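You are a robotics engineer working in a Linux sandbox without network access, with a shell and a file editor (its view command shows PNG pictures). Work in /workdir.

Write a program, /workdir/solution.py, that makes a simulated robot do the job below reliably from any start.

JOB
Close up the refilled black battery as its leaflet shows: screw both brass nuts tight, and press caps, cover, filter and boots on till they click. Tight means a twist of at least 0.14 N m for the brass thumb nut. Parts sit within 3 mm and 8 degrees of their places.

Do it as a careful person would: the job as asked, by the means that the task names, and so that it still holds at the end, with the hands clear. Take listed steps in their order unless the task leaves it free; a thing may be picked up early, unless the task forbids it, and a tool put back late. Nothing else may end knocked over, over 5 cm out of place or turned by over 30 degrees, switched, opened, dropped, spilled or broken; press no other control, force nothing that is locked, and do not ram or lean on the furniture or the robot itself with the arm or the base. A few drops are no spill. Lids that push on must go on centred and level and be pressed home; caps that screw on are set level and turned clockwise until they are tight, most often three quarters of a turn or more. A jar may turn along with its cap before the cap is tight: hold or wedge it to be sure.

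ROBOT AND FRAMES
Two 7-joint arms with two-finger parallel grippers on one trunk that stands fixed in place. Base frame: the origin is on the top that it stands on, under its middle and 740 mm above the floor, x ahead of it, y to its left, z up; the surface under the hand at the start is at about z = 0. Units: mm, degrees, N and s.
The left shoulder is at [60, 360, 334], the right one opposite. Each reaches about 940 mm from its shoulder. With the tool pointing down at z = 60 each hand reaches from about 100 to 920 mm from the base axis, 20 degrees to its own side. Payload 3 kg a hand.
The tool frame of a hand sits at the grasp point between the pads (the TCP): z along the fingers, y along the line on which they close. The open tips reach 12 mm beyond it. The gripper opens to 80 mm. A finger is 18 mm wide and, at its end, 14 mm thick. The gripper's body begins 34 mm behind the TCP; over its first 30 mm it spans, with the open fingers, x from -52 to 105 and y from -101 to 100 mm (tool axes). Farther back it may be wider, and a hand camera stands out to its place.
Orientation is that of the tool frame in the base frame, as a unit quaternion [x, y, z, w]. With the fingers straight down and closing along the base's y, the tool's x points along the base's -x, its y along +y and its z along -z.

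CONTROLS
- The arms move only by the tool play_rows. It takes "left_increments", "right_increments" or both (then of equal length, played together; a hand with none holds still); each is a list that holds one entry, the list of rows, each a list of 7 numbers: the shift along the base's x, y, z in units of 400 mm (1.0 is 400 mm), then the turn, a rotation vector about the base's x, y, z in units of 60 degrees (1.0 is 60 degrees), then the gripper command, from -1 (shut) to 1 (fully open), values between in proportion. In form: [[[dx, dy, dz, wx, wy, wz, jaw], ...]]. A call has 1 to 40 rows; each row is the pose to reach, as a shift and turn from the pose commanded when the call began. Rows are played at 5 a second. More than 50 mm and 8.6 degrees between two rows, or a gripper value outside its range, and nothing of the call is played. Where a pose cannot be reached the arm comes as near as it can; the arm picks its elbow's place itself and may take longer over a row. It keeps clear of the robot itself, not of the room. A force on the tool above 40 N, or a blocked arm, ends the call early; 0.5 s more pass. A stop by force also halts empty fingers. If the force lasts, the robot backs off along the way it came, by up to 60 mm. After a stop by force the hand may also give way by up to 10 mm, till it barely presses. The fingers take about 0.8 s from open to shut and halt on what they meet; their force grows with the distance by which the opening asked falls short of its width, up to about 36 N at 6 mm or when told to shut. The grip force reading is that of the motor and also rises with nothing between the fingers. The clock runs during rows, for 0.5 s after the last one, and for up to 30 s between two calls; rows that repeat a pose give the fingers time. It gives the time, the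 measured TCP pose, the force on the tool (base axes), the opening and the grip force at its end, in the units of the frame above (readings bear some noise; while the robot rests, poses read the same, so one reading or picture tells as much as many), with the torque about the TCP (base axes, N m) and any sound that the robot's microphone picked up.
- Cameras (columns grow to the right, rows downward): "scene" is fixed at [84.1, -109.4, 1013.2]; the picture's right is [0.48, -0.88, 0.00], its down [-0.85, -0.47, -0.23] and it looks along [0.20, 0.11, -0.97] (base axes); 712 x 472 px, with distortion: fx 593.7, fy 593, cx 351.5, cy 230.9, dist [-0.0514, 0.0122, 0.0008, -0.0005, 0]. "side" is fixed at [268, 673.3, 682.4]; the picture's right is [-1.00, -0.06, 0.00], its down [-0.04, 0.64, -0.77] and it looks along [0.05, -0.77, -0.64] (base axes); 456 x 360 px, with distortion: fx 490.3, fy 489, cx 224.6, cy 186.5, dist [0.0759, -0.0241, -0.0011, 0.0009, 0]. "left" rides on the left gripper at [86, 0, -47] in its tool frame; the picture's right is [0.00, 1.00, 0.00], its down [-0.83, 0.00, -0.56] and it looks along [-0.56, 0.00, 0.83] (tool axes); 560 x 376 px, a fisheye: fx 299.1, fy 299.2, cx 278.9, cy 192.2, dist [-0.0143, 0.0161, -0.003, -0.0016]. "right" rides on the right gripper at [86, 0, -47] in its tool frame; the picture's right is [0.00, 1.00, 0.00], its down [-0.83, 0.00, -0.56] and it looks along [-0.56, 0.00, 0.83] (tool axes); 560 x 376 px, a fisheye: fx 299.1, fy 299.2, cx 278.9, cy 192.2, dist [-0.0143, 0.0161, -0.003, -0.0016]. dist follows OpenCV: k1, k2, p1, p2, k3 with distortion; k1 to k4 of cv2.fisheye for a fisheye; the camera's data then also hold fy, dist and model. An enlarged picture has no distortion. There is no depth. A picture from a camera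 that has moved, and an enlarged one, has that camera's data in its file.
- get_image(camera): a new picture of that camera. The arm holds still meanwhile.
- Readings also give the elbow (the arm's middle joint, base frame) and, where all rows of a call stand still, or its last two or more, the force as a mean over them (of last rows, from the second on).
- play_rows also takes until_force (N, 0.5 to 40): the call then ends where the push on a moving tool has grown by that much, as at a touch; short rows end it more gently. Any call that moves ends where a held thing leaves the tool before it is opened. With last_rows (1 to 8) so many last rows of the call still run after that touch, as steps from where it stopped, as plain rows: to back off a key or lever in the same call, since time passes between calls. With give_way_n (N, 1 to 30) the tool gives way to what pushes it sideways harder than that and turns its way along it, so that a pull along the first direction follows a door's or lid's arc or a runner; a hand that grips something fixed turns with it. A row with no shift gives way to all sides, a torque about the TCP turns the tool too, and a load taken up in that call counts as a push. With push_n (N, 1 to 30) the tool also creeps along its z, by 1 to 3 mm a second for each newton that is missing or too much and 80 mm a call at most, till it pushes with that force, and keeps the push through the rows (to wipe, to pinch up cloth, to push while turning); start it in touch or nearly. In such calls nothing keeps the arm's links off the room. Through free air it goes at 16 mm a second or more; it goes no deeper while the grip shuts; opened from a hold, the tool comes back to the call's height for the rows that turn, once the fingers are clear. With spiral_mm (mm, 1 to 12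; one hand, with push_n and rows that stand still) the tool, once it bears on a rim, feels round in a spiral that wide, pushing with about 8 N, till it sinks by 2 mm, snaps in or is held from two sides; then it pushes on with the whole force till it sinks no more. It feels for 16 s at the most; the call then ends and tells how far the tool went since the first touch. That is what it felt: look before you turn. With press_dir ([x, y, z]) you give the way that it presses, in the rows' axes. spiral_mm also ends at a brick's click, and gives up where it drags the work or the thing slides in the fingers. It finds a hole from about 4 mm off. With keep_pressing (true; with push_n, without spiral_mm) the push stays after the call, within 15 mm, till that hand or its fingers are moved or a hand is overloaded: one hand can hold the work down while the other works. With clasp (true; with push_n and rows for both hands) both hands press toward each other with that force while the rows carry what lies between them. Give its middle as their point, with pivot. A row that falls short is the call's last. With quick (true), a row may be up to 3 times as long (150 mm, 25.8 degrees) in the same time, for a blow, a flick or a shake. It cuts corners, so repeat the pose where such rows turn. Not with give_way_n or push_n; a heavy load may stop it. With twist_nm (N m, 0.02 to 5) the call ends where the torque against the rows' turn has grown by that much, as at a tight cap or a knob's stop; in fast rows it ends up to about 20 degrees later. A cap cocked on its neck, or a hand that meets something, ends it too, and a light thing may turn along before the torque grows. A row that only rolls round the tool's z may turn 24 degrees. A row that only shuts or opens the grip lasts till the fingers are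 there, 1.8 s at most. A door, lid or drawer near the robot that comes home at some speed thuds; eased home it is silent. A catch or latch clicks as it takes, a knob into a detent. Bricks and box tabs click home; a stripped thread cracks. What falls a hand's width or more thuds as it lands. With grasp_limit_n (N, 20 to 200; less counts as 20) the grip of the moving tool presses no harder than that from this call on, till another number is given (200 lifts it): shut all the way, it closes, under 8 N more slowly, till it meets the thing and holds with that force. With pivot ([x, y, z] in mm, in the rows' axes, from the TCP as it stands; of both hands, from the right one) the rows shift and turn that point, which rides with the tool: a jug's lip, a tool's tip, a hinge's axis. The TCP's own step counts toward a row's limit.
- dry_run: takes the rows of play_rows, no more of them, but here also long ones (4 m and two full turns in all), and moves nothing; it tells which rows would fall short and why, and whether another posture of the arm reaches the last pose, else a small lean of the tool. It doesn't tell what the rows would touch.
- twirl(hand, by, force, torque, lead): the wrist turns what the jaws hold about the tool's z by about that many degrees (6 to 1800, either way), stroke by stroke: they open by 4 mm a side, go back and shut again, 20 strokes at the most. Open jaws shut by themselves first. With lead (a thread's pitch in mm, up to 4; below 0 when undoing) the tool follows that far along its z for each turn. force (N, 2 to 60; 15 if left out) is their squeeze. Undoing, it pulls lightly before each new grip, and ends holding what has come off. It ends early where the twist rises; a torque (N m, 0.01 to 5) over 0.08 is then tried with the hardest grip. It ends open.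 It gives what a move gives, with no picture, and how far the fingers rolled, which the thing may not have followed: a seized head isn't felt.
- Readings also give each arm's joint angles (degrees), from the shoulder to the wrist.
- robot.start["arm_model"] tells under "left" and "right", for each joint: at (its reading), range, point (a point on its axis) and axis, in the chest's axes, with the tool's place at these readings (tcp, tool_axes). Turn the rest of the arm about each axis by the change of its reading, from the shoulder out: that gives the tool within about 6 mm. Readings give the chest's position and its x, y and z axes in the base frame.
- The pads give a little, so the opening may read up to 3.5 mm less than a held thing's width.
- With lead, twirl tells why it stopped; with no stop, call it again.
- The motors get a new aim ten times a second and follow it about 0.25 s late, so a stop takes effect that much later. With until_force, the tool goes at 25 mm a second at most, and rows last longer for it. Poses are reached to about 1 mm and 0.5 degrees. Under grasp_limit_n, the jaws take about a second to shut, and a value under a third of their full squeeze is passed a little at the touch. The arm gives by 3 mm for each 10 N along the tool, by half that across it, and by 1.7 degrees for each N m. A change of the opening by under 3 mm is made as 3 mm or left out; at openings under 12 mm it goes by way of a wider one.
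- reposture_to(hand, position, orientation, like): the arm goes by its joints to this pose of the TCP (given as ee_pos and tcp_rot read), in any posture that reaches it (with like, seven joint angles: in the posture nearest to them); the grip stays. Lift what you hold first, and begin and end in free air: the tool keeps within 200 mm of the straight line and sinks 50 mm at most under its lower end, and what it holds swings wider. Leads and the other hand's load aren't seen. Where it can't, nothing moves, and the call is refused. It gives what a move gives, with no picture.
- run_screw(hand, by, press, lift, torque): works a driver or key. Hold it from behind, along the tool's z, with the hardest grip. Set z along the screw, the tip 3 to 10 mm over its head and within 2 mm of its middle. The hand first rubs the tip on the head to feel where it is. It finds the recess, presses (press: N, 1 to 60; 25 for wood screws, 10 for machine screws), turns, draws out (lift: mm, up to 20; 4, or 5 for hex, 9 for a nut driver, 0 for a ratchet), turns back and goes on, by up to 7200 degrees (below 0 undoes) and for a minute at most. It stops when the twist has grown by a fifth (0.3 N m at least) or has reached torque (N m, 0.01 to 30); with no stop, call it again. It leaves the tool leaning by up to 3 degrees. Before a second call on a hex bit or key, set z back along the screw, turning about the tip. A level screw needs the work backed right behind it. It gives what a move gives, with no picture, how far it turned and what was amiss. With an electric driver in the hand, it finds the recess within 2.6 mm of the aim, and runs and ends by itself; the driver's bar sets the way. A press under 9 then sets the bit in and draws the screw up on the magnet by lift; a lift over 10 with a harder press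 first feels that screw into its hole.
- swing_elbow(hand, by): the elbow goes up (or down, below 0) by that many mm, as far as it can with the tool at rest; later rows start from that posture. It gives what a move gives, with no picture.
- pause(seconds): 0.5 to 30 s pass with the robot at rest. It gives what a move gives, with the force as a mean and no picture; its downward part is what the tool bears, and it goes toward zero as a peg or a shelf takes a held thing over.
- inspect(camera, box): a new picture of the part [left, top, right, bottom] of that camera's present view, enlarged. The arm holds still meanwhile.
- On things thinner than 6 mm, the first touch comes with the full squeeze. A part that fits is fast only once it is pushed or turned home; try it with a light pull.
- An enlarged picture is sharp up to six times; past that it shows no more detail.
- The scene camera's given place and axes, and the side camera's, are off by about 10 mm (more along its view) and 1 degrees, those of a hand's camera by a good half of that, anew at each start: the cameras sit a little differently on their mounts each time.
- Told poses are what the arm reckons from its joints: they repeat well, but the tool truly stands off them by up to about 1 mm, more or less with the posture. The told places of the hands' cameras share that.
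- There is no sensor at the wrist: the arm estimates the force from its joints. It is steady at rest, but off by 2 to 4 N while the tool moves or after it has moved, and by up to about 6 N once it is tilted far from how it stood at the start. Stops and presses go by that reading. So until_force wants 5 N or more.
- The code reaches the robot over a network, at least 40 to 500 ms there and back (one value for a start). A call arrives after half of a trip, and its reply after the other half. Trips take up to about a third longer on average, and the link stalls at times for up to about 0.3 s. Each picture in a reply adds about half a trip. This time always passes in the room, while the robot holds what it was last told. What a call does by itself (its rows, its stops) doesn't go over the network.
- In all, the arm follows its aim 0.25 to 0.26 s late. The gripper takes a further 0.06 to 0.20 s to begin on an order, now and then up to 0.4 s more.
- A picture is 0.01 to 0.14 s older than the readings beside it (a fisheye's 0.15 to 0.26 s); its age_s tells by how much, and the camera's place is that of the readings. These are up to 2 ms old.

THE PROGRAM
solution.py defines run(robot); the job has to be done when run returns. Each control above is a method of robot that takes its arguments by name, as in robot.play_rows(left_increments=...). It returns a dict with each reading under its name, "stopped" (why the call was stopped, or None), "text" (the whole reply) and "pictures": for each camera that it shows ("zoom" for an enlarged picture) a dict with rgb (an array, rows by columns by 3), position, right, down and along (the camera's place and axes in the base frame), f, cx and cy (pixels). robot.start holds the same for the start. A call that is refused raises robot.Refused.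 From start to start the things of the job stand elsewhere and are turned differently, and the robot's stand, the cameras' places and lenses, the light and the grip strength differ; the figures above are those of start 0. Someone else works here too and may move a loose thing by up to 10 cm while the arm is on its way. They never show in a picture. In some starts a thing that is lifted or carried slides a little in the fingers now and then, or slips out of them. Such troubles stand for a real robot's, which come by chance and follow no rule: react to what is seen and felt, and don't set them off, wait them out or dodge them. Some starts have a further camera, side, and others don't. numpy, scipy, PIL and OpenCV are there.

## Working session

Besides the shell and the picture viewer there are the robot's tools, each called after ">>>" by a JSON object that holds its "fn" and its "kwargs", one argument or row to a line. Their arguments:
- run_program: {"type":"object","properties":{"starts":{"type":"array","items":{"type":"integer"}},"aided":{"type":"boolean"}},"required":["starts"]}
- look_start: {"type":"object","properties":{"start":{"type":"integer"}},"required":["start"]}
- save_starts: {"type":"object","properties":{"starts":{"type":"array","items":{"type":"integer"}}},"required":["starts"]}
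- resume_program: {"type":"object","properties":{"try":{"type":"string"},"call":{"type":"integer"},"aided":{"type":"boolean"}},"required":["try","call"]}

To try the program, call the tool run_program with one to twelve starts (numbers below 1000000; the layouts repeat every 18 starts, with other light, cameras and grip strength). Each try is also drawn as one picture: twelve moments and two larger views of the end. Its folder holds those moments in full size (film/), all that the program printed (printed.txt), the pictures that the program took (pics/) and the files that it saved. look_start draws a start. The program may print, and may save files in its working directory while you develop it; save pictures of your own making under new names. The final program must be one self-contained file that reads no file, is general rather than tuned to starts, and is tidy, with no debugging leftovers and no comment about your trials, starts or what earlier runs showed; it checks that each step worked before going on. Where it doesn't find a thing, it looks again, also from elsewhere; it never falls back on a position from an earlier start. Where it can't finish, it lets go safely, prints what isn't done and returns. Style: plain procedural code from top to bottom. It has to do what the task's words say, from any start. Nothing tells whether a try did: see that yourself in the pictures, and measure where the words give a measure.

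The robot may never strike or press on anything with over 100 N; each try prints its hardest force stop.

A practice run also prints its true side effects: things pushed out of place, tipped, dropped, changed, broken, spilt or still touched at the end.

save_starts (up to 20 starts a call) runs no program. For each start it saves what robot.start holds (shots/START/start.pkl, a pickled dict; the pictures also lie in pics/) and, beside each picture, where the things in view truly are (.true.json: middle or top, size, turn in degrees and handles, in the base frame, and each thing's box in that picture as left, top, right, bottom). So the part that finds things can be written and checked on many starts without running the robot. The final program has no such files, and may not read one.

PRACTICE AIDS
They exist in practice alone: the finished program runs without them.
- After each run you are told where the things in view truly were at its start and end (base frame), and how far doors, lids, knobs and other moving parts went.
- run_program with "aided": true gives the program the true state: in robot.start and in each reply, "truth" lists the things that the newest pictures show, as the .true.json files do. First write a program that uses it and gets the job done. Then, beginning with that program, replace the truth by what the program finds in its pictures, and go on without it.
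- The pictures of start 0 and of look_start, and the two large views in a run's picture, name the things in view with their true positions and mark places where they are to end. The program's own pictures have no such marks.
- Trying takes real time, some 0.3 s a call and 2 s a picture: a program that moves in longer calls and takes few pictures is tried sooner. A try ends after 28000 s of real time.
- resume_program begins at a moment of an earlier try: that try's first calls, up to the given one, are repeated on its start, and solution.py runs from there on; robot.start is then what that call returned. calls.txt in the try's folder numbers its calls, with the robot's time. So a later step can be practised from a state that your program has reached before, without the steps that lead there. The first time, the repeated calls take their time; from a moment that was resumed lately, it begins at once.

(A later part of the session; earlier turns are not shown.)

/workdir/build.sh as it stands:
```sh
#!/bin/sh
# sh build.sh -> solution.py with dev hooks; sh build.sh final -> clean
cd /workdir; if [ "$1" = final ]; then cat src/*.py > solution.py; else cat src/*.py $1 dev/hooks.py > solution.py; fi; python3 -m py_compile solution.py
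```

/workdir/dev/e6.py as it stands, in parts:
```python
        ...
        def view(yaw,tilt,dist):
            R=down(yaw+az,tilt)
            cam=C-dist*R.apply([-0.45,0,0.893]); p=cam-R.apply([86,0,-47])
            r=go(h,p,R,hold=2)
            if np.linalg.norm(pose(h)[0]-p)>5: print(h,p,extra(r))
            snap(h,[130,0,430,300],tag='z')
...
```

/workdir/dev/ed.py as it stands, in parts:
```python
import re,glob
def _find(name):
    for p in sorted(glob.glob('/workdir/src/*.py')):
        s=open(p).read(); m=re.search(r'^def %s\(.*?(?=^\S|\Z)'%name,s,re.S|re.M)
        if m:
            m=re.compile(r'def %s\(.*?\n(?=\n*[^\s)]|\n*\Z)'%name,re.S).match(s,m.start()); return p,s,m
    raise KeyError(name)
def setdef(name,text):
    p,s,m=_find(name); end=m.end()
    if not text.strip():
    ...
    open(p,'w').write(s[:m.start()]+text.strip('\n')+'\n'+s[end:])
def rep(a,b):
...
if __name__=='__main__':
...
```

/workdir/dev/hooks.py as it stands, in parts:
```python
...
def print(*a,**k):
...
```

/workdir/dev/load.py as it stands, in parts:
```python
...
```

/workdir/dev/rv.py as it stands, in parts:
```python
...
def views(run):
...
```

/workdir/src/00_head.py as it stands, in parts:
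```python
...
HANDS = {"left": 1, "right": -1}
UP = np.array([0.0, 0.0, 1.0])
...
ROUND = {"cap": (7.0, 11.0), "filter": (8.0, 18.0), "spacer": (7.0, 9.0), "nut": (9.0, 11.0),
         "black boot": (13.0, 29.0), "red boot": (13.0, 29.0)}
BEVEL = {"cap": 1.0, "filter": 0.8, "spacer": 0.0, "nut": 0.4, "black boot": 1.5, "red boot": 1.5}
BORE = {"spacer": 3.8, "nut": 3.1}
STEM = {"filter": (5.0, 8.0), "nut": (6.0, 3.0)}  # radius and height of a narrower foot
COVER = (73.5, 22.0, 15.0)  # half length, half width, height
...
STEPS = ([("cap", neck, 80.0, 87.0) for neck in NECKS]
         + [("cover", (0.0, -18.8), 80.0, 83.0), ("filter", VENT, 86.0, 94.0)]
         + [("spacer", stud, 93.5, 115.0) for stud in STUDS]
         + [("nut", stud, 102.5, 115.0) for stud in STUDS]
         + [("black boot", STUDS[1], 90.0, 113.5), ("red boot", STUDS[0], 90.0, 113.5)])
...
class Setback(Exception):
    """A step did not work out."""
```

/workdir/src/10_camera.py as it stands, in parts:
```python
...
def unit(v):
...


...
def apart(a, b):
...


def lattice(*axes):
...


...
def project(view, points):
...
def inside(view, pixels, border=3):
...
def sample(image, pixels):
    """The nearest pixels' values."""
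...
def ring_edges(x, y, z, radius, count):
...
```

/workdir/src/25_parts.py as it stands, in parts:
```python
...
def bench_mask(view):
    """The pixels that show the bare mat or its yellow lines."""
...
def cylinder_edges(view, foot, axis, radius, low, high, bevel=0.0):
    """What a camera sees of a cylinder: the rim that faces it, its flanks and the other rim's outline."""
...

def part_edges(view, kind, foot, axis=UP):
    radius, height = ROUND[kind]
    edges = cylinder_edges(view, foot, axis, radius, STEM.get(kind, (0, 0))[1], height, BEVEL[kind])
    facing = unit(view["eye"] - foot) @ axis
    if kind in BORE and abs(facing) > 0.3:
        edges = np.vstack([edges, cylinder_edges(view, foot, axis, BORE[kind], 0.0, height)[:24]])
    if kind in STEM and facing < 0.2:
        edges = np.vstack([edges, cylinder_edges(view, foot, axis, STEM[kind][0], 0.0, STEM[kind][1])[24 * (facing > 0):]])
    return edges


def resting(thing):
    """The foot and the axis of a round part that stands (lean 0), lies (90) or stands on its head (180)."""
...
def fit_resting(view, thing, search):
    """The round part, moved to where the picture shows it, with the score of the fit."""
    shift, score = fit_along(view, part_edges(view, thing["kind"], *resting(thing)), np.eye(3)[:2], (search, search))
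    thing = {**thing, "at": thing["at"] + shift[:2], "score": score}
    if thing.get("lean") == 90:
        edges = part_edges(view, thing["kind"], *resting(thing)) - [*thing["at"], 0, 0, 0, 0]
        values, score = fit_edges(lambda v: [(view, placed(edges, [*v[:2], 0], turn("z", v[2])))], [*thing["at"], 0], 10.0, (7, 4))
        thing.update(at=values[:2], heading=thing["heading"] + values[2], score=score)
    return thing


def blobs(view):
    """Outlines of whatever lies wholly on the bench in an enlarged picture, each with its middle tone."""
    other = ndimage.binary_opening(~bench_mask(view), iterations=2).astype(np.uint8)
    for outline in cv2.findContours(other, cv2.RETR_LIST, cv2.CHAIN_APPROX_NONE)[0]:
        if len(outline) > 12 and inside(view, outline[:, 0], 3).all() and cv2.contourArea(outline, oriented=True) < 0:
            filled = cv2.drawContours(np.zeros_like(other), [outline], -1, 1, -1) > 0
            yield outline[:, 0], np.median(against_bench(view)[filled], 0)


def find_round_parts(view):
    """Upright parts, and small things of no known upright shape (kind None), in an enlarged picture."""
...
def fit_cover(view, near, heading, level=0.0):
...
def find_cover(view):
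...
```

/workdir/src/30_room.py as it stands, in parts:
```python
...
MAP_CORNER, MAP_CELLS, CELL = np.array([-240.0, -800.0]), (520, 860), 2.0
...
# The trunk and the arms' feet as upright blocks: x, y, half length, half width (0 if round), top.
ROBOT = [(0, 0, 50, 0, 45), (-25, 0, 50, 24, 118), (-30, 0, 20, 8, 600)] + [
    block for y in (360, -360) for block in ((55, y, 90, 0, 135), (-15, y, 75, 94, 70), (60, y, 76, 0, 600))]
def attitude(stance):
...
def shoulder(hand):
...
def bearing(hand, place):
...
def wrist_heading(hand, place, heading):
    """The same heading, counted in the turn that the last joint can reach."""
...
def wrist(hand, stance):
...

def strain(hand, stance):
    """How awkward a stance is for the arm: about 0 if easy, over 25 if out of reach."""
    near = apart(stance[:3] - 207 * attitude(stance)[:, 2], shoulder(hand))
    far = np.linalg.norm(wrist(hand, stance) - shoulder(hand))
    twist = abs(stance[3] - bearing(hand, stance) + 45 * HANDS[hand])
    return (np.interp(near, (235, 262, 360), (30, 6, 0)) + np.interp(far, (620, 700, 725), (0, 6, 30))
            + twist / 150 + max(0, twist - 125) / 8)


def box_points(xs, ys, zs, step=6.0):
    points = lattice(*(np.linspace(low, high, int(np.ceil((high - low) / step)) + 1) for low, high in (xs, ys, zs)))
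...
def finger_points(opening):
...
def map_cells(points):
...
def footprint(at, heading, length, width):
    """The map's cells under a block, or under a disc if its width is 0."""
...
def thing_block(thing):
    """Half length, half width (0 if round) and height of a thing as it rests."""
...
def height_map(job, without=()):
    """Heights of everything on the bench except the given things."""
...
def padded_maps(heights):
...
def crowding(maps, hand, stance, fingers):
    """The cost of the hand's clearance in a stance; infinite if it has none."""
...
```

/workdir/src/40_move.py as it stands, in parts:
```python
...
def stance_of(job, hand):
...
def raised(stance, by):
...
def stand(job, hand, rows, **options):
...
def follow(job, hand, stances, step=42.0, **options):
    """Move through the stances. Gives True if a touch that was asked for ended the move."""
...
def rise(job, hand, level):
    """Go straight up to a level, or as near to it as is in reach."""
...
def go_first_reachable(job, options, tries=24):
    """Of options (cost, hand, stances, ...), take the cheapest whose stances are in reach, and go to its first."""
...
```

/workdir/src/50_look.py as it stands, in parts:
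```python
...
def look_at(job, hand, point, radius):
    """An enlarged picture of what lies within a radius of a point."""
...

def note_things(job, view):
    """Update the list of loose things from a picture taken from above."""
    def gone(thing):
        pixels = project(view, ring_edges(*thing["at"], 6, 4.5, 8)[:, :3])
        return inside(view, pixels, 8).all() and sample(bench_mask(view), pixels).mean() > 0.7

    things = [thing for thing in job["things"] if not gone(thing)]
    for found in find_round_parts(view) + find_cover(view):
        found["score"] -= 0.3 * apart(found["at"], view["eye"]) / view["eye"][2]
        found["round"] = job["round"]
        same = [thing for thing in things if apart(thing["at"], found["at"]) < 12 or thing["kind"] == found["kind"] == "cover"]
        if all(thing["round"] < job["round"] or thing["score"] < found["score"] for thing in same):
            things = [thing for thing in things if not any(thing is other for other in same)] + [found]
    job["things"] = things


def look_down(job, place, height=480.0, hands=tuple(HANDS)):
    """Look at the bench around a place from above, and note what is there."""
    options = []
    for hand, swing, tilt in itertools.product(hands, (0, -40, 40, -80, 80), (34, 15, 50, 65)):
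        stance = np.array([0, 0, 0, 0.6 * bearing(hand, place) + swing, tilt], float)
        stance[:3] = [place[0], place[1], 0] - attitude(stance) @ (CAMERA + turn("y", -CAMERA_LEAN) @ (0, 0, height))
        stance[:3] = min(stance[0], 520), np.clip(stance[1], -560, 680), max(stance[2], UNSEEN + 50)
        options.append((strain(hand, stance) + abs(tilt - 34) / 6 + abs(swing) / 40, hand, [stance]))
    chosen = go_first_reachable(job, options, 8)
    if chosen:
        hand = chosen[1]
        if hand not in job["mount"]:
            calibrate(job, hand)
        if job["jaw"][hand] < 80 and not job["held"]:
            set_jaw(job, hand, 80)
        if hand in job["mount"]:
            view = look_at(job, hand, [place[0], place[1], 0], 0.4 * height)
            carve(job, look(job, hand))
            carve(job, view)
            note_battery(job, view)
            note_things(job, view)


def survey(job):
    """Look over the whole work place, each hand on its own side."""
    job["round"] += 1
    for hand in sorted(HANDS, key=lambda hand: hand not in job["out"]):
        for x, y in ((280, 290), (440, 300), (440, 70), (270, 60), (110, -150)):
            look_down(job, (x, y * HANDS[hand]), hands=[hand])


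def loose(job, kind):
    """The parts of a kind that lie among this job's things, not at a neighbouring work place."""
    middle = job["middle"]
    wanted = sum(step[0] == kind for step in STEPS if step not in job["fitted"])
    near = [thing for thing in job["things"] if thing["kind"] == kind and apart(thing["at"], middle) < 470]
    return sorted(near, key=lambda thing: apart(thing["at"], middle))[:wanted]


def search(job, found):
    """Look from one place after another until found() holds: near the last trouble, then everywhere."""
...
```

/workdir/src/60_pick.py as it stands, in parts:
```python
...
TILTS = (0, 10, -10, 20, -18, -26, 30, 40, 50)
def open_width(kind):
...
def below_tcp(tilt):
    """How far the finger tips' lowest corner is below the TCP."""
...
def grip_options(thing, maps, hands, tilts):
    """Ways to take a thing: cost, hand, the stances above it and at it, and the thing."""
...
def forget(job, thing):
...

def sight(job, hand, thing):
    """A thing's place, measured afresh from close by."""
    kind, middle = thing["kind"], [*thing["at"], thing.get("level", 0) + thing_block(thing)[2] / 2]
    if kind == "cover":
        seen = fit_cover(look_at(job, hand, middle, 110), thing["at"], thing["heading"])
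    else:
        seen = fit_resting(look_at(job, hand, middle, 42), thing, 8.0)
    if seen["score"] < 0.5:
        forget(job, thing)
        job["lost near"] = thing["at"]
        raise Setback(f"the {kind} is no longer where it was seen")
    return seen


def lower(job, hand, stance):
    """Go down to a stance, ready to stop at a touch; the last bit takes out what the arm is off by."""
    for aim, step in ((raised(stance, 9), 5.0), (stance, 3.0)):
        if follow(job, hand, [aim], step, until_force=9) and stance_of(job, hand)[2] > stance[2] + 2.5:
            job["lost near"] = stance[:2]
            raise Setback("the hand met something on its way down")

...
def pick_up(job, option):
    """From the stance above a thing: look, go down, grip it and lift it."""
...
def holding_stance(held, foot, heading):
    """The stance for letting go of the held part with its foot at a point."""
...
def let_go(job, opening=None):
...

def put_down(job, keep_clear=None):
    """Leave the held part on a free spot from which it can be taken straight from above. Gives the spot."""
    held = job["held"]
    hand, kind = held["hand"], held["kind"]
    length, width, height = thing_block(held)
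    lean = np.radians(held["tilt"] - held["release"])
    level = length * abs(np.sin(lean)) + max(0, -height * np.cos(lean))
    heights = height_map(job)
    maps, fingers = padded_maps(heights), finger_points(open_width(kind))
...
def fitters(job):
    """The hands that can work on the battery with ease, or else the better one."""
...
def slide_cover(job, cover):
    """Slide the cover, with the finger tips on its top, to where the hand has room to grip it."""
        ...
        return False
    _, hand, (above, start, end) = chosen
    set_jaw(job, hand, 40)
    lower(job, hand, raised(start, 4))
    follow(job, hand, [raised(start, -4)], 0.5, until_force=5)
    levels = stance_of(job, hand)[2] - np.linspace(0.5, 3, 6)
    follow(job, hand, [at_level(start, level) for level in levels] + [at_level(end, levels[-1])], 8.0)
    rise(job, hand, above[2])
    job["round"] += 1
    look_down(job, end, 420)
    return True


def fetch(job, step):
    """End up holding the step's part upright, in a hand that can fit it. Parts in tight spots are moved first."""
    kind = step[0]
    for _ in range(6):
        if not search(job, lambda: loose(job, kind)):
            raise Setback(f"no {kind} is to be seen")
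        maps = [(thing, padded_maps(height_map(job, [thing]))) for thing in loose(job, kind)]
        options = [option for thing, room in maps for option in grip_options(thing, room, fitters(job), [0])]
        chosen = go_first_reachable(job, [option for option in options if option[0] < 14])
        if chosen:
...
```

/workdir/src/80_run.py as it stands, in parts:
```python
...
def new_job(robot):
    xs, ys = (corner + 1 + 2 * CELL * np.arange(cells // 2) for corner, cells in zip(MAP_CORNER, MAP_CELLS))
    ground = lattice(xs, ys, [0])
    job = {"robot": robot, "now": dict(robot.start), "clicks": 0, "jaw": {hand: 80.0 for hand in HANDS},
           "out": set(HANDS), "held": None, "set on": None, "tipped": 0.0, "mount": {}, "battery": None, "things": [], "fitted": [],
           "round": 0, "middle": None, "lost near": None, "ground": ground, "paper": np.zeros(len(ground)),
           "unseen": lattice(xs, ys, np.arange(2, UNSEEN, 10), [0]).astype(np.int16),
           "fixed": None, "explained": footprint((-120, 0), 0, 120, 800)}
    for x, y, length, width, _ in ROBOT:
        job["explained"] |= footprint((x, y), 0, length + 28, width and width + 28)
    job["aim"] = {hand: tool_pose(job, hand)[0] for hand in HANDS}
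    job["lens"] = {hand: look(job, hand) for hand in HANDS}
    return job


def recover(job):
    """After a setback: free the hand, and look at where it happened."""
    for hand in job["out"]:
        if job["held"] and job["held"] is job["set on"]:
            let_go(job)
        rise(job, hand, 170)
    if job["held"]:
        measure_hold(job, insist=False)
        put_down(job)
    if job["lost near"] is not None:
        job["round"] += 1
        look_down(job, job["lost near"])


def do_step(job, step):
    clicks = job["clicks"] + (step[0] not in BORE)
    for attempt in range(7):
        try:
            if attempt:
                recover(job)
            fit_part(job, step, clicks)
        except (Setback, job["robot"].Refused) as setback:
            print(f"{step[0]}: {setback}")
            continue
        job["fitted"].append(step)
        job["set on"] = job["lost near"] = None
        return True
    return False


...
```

```bash
cd /workdir/dev && python3 - <<'E'
from ed import *
rep('''STEM = {"filter"''','''MOUTH = {"cap": 5.0, "black boot": 10.1, "red boot": 10.1}  # radius of the opening in the foot
STEM = {"filter"''')
setdef('part_edges','''
def part_edges(view, kind, foot, axis=UP):
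    radius, height = ROUND[kind]
    facing = unit(view["eye"] - foot) @ axis
    edges = [cylinder_edges(view, foot, axis, radius, STEM.get(kind, (0, 0))[1], height, BEVEL[kind] * (facing > 0))]
    if (kind in BORE and abs(facing) > 0.3) or (kind in MOUTH and facing < -0.3):
        edges.append(cylinder_edges(view, foot, axis, {**BORE, **MOUTH}[kind], 0.0, height)[:24])
    if kind in STEM and facing < 0.2:
        edges.append(cylinder_edges(view, foot, axis, STEM[kind][0], 0.0, STEM[kind][1])[24 * (facing > 0):])
    return np.vstack(edges)
''')
rep('''def blobs(view):''','''def best_pose(view, poses, expected):
    """Of several ways in which a part may rest, the one with most edges found and fewest missed."""
    def evidence(fit):
        foot, axis = resting(fit)
        return len(part_edges(view, fit["kind"], foot, axis)) * (2 * fit["score"] - 1) + 3 * axis @ expected

    return max((fit_resting(view, pose, 8.0) for pose in poses), key=evidence)


def blobs(view):''')
setdef('strain','''
def strain(hand, stance):
    """How awkward a stance is for the arm: about 0 if easy, over 25 if out of reach or leaning at the trunk."""
    knuckle = stance[:3] - 207 * attitude(stance)[:, 2]
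    near, far = apart(knuckle, shoulder(hand)), np.linalg.norm(wrist(hand, stance) - shoulder(hand))
    twist = abs(stance[3] - bearing(hand, stance) + 45 * HANDS[hand])
    leaning = apart(knuckle, MAST) < apart(stance, MAST) - 10
    return (np.interp(near, (235, 262, 360), (30, 6, 0)) + np.interp(far, (620, 700, 725), (0, 6, 30))
            + twist / 150 + max(0, twist - 125) / 8 + leaning * np.interp(apart(knuckle, MAST), (160, 210), (30, 0)))
''')
rep('''ROBOT = [(0, 0, 50, 0, 45), (-25, 0, 50, 24, 118), (-30, 0, 20, 8, 600)] + [''','''MAST = (-30, 0, 20, 8, 600)
ROBOT = [(0, 0, 50, 0, 45), (-25, 0, 50, 24, 118), MAST] + [''')
setdef('note_things','''
def still_needed(job, kind):
    return sum(step[0] == kind for step in STEPS if step not in job["fitted"])


def examine(job, hand, found, others):
    """Take a close look at a thing that has newly come to rest: which part is it, and how does it lie?"""
    kinds = [kind for kind in ROUND if sum(other["kind"] == kind for other in others) < still_needed(job, kind)]
    poses = [{"kind": kind, "at": found["at"], "lean": lean, "heading": heading}
             for kind in kinds or {found["kind"]} - {None} for lean in (0, 90, 180)[:2 if kind == "spacer" else 3]
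             for heading in (range(0, 360, 30) if lean == 90 else [0])]
    if not poses:
        return found
    before = [thing for thing in job["things"] if thing["kind"] in ROUND and apart(thing["at"], found["at"]) < 25]
    best = best_pose(look_at(job, hand, [*found["at"], 8], 45), poses, resting(before[0])[1] if before else UP)
    return best if best["score"] > 0.6 else found


def note_things(job, hand, view):
    """Update the list of loose things from a picture taken from above."""
    def gone(thing):
        pixels = project(view, ring_edges(*thing["at"], 6, 4.5, 8)[:, :3])
        return inside(view, pixels, 8).all() and sample(bench_mask(view), pixels).mean() > 0.7

    things = [thing for thing in job["things"] if not gone(thing)]
    for found in find_round_parts(view) + find_cover(view):
        same = [thing for thing in things if apart(thing["at"], found["at"]) < 12 or thing["kind"] == found["kind"] == "cover"]
        others = [thing for thing in things if not any(thing is other for other in same)]
        if job["middle"] is not None and found["kind"] != "cover":
            if any(thing["score"] > 0 and (thing["kind"] == found["kind"] or thing.get("lean"))
                   and apart(thing["at"], found["at"]) < 5 for thing in same):
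                continue
            others = [thing for thing in others if thing["score"] > 0 or apart(thing["at"], found["at"]) > 25]
            found = examine(job, hand, found, others)
        found["score"] -= 0.3 * apart(found["at"], view["eye"]) / view["eye"][2]
        if all(thing["round"] < job["round"] or thing["score"] < found["score"] for thing in same):
            things = others + [{**found, "round": job["round"]}]
    job["things"] = things
''')
rep("            note_things(job, view)","            note_things(job, hand, view)")
rep('''    wanted = sum(step[0] == kind for step in STEPS if step not in job["fitted"])
''','')
rep('middle))[:wanted]','middle))[:still_needed(job, kind)]')
rep('''def survey(job):''','''def look_again(job, place):
    job["round"] += 1
    look_down(job, place, 420)


def study(job, thing):
    """Look at a thing's surroundings from all sides, to learn how much room there is. Gives False if that was done before."""
    if any(apart(place, thing["at"]) < 60 for place in job["studied"]):
        return False
    job["studied"].append(thing["at"])
    for offset in ((-210, 0), (-110, 0), (0, -130), (0, 0), (0, 130), (110, 0)):
        look_down(job, thing["at"] + offset, 400, towards=thing["at"])
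    return True


def survey(job):''')
rep('def look_down(job, place, height=480.0, hands=tuple(HANDS)):\n    """Look at the bench around a place from above, and note what is there."""',
    'def look_down(job, place, height=480.0, hands=tuple(HANDS), towards=None):\n    """Look at the bench from above a place, straight down or towards another, and note what is there."""')
rep('view = look_at(job, hand, [place[0], place[1], 0], 0.4 * height)','view = look_at(job, hand, [*(place if towards is None else towards)[:2], 0], 0.4 * height)')
rep('''    job["round"] += 1
    look_down(job, end, 420)
''','''    look_again(job, end)
''')
setdef('sight','''
def sight(job, hand, thing):
    """A thing's place, measured afresh from close by. One that has been disturbed may lie end for end."""
    kind, middle = thing["kind"], [*thing["at"], thing.get("level", 0) + thing_block(thing)[2] / 2]
    if kind == "cover":
        seen = fit_cover(look_at(job, hand, middle, 110), thing["at"], thing["heading"])
    else:
        poses = [thing]
        if "lean" in thing and kind != "spacer":
            poses.append({**thing, "lean": 180 - thing["lean"], "heading": thing["heading"] + 180})
        seen = best_pose(look_at(job, hand, middle, 42), poses, resting(thing)[1])
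    if seen["score"] < 0.5:
        forget(job, thing)
        job["lost near"] = thing["at"]
        raise Setback(f"the {kind} is no longer where it was seen")
    if kind != "cover" and resting(seen)[1] @ resting(thing)[1] < 0:
        thing.update(seen)
        raise Setback(f"the {kind} lies the other way round")
    return seen
''')
setdef('put_down','''
def free_spots(job, hand, heights, keep_clear):
    """Spots on the bench with room around them, near the hand and within easy reach, each with its cost."""
    spots = lattice(range(160, 461, 15), job["middle"][1] + np.arange(-270, 271, 15))
    free, roomy = (sample(ndimage.distance_transform_edt(heights <= low) * CELL, map_cells(spots)) for low in (0, 35))
    here, takers = stance_of(job, hand), fitters(job)
    costs = [apart(spot, here) / 100 + max(0, 55 - gap) / 4 + max(0, 120 - room) / 12
             + min(strain(other, np.array([*spot, 20, bearing(other, spot), 0])) for other in takers)
             + strain(hand, np.array([*spot, 20, bearing(hand, spot), 0])) / 2
             + (max(0, 160 - apart(spot, keep_clear)) / 5 if keep_clear is not None else 0)
             if gap > 28 else np.inf for spot, gap, room in zip(spots, free, roomy)]
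    return [(spots[index], costs[index]) for index in np.argsort(costs)[:80:2]]


def put_down(job, keep_clear=None):
    """Leave the held part on a free spot, from which it can be taken straight from above or tipped up further."""
    held = job["held"]
    hand, kind, lean = held["hand"], held["kind"], held["tilt"] - held["release"]
    length, width, height = thing_block(held)
    level = length * abs(np.sin(np.radians(lean))) + max(0, -height * np.cos(np.radians(lean)))
    heights = height_map(job)
    maps, fingers, here = padded_maps(heights), finger_points(open_width(kind)), stance_of(job, hand)
    options = []
    for (spot, cost), heading in itertools.product(free_spots(job, hand, heights, keep_clear), range(0, 360, 15)):
        stance = holding_stance(held, [*spot, level], wrist_heading(hand, spot, heading))
        stance[2] = max(stance[2], below_tcp(stance[4]) + 2)
        thing = {"kind": kind, "at": spot, "lean": abs(90 * round(lean / 90)), "heading": heading + 180 * (lean < -45),
                 "score": 0.0, "round": job["round"]}
        cost += strain(hand, stance) + 2 * crowding(maps, hand, stance, fingers) + abs(stance[3] - here[3]) / 90
        if np.isfinite(cost) and not maps[5][footprint(spot, heading, length, width)].any():
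            if thing["lean"] == 90:
                cost += min((option[0] for option in grip_options(thing, maps, HANDS, [min(TILTS)])), default=30)
            options.append((cost, hand, [raised(stance, 35), stance], thing))
    chosen = go_first_reachable(job, options, 40)
    if not chosen:
        raise Setback(f"there is no free spot for the {kind}")
    _, _, (above, stance), thing = chosen
    follow(job, hand, [raised(stance, 8)], 5.0, until_force=8)
    follow(job, hand, [stance], 0.8, until_force=6)
    let_go(job)
    stand(job, hand, 8)
    job["things"].append(thing)
    rise(job, hand, above[2] + 45)
    look_again(job, thing["at"])
''')
setdef('fetch','''
def ways_to_take(job, things, hands=tuple(HANDS), tilts=TILTS, limit=np.inf):
    return [option for thing in things for option in grip_options(thing, padded_maps(height_map(job, [thing])), hands, tilts)
            if option[0] < limit]


def move_part(job, options, keep_clear=None):
    """Take a part in one of the given ways and leave it on a better spot. Gives False if none is in reach."""
    chosen = go_first_reachable(job, options, 40)
    if chosen:
        pick_up(job, chosen)
        put_down(job, keep_clear)
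    return bool(chosen)


def move_neighbour(job, thing):
    neighbours = [other for other in job["things"] if other is not thing and other["kind"] and apart(other["at"], thing["at"]) < 150]
    options = [(cost + apart(other["at"], thing["at"]) / 8, hand, stances, other)
               for cost, hand, stances, other in ways_to_take(job, neighbours)]
    return move_part(job, options, thing["at"])


def fetch(job, kind):
    """End up holding a part upright, in a hand that can fit it. Fallen parts and those in tight spots are moved first."""
    for _ in range(9):
        things = search(job, lambda: loose(job, kind))
        if not things:
            raise Setback(f"no {kind} is to be seen")
        upright = [thing for thing in things if not thing.get("lean")]
        chosen = go_first_reachable(job, ways_to_take(job, upright, fitters(job), [0], 14))
        if chosen:
            return pick_up(job, chosen)
        if not (move_part(job, ways_to_take(job, things, limit=11)) or study(job, things[0])
                or (kind == "cover" and slide_cover(job, things[0]))
                or move_part(job, ways_to_take(job, things)) or move_neighbour(job, things[0])):
            break
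    raise Setback(f"no hand can get at the {kind}")
''')
rep('    fetch(job, step)\n','    fetch(job, kind)\n')
setdef('recover','''
def recover(job):
    """After a setback: free the hand, and look at where it happened."""
    for hand in job["out"]:
        if job["held"] and job["held"] is job["set on"]:
            let_go(job)
        rise(job, hand, 170)
    if job["held"]:
        put_down(job)
    if job["lost near"] is not None:
        look_again(job, job["lost near"])
''')
rep('"set on": None, "tipped": 0.0, "mount": {}, "battery": None, "things": [], "fitted": [],\n           "round": 0,','"set on": None, "mount": {}, "battery": None, "things": [], "fitted": [],\n           "round": 0, "studied": [],')
rep('for attempt in range(7):','for attempt in range(9):')
E
cd .. && sh build.sh && cat > dev/t2.py <<'E'
from rv import *
import time
NAMES={'rubber valve cap':'cap','white vent filter':'filter','terminal spacer':'spacer','brass thumb nut':'nut','black terminal boot':'black boot','red terminal boot':'red boot'}
for r in sys.argv[1:]:
  for v in views(r):
    if 'examine' not in v['who']: continue
    h,w=v['rgb'].shape[:2]
    T=min((t for t in v['truth'] if t['name'] in NAMES),key=lambda t:np.linalg.norm(project(v,t['centre'])-[w/2,h/2]))
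    k=NAMES[T['name']]; t0=time.time(); out=[]
    for lean in (0,90,180):
        f=best_pose(v,[{'kind':k,'at':np.array(T['centre'][:2])+2,'lean':lean,'heading':hh} for hh in (range(0,360,30) if lean==90 else [0])],np.zeros(3))
        n=len(part_edges(v,k,*resting(f))); out.append((round(f['score'],2),round(n*(2*f['score']-1))))
    print(v['n'],k,T.get('tilt'),out,'OK' if abs(90*np.argmax([o[1] for o in out])-T.get('tilt',0))<30 else 'BAD',round(time.time()-t0,1))
E
cd dev && python3 t2.py 018_start6 018_start12 018_start32 | sed 's/np.float64//g'
```

```text
90 cap 180 [((0.7), 22), ((0.55), 4), ((0.78), 38)] OK 0.9
111 cap 90 [((0.39), -12), ((0.64), 12), ((0.31), -26)] OK 0.9
137 cap 0 [((0.95), 50), ((0.41), -8), ((0.51), 2)] OK 0.9
168 cap 90 [((0.32), -20), ((1.0), 44), ((0.31), -26)] OK 0.8
207 spacer 90 [((0.35), -20), ((0.52), 2), ((0.35), -20)] OK 0.9
87 cap 90 [((0.25), -28), ((0.91), 36), ((0.41), -12)] OK 1.1
114 cap 90 [((0.43), -8), ((0.73), 20), ((0.29), -28)] OK 1.1
139 cap 180 [((0.73), 26), ((0.57), 6), ((0.75), 34)] OK 1.1
209 black boot 90 [((0.25), -28), ((0.3), -18), ((0.21), -40)] OK 1.1
230 black boot 180 [((0.41), -10), ((0.3), -18), ((1.0), 68)] OK 1.1
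259 black boot 90 [((0.23), -30), ((0.8), 26), ((0.21), -40)] OK 1.1
289 black boot 0 [((0.84), 38), ((0.27), -20), ((0.28), -30)] OK 1.1
314 red boot 90 [((0.29), -24), ((0.8), 26), ((0.18), -44)] OK 1.1
336 red boot 180 [((0.45), -6), ((0.64), 12), ((0.93), 58)] OK 1.1
94 cap 180 [((0.71), 24), ((0.52), 2), ((0.82), 44)] OK 0.9
120 cap 90 [((0.36), -16), ((0.77), 24), ((0.38), -16)] OK 1.1
141 cap 90 [((0.46), -4), ((0.59), 8), ((0.38), -16)] OK 1.1
163 cap 90 [((0.36), -16), ((0.73), 20), ((0.38), -16)] OK 1.1
```

```bash
cd /workdir/dev && python3 - <<'E'
from ed import *
rep('range(0, 360, 30) if lean == 90','range(0, 360, 10) if lean == 90')
rep('10.0, (7, 4))','10.0, (10, 7, 5))')
E
cd .. && sh build.sh && cd dev && sed -i 's/range(0,360,30)/range(0,360,10)/' t2.py && python3 - <<'E'
from rv import *
for r,n in (('018_start6',90),('018_start12',139),('018_start32',94)):
    v=[v for v in views(r) if v['n']==n][0]
    h,w=v['rgb'].shape[:2]
    T=min((t for t in v['truth'] if 'cap' in t['name']),key=lambda t:np.linalg.norm(project(v,t['centre'])-[w/2,h/2]))
    o=[]
    for m in (4.0,4.3,4.6,4.9,5.2,5.5):
        MOUTH['cap']=m
        o.append(round(float(fit_resting(v,{'kind':'cap','at':np.array(T['centre'][:2]),'lean':180,'heading':0},8.)['score']),2))
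    print(o)
    f=fit_resting(v,{'kind':'cap','at':np.array(T['centre'][:2]),'lean':180,'heading':0},8.)
    print([int(sample(v['rgb'].mean(2),project(v,ring_edges(*f['at'],11,rr,60)[:,:3])).mean()) for rr in np.arange(3.5,8,.25)])
E
```

```text
[0.57, 0.57, 0.72, 0.74, 0.9, 0.91]
[33, 30, 27, 26, 25, 24, 28, 38, 45, 57, 62, 62, 62, 61, 62, 69, 77, 79]
[0.59, 0.65, 0.62, 0.76, 0.88, 0.96]
[23, 22, 21, 21, 22, 22, 25, 31, 39, 47, 51, 51, 51, 51, 51, 56, 64, 68]
[0.72, 0.69, 0.69, 0.81, 0.96, 0.99]
[41, 40, 37, 34, 33, 33, 39, 48, 59, 72, 77, 76, 76, 76, 80, 87, 94, 97]
```

```bash
cd /workdir && sed -i 's/MOUTH = {"cap": 5.0/MOUTH = {"cap": 5.4/' src/00_head.py && sh build.sh && cd dev && python3 t2.py 018_start6 018_start12 018_start32 | sed 's/np.float64//g' | awk '{print $0}' | cut -c1-80 | grep -E "90 \[|BAD"
```

```text
111 cap 90 [((0.39), -12), ((0.89), 34), ((0.26), -32)] OK 3.4
168 cap 90 [((0.32), -20), ((1.0), 44), ((0.24), -36)] OK 3.2
207 spacer 90 [((0.35), -20), ((0.59), 8), ((0.35), -20)] OK 3.2
87 cap 90 [((0.25), -28), ((0.91), 36), ((0.4), -14)] OK 3.2
114 cap 90 [((0.43), -8), ((0.93), 38), ((0.34), -22)] OK 3.1
209 black boot 90 [((0.25), -28), ((0.98), 42), ((0.21), -40)] OK 3.4
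259 black boot 90 [((0.23), -30), ((0.89), 34), ((0.21), -40)] OK 3.5
314 red boot 90 [((0.29), -24), ((0.84), 30), ((0.18), -44)] OK 3.2
120 cap 90 [((0.36), -16), ((0.8), 26), ((0.37), -18)] OK 3.4
141 cap 90 [((0.46), -4), ((0.93), 38), ((0.43), -10)] OK 3.5
163 cap 90 [((0.36), -16), ((0.84), 30), ((0.35), -20)] OK 3.6
```

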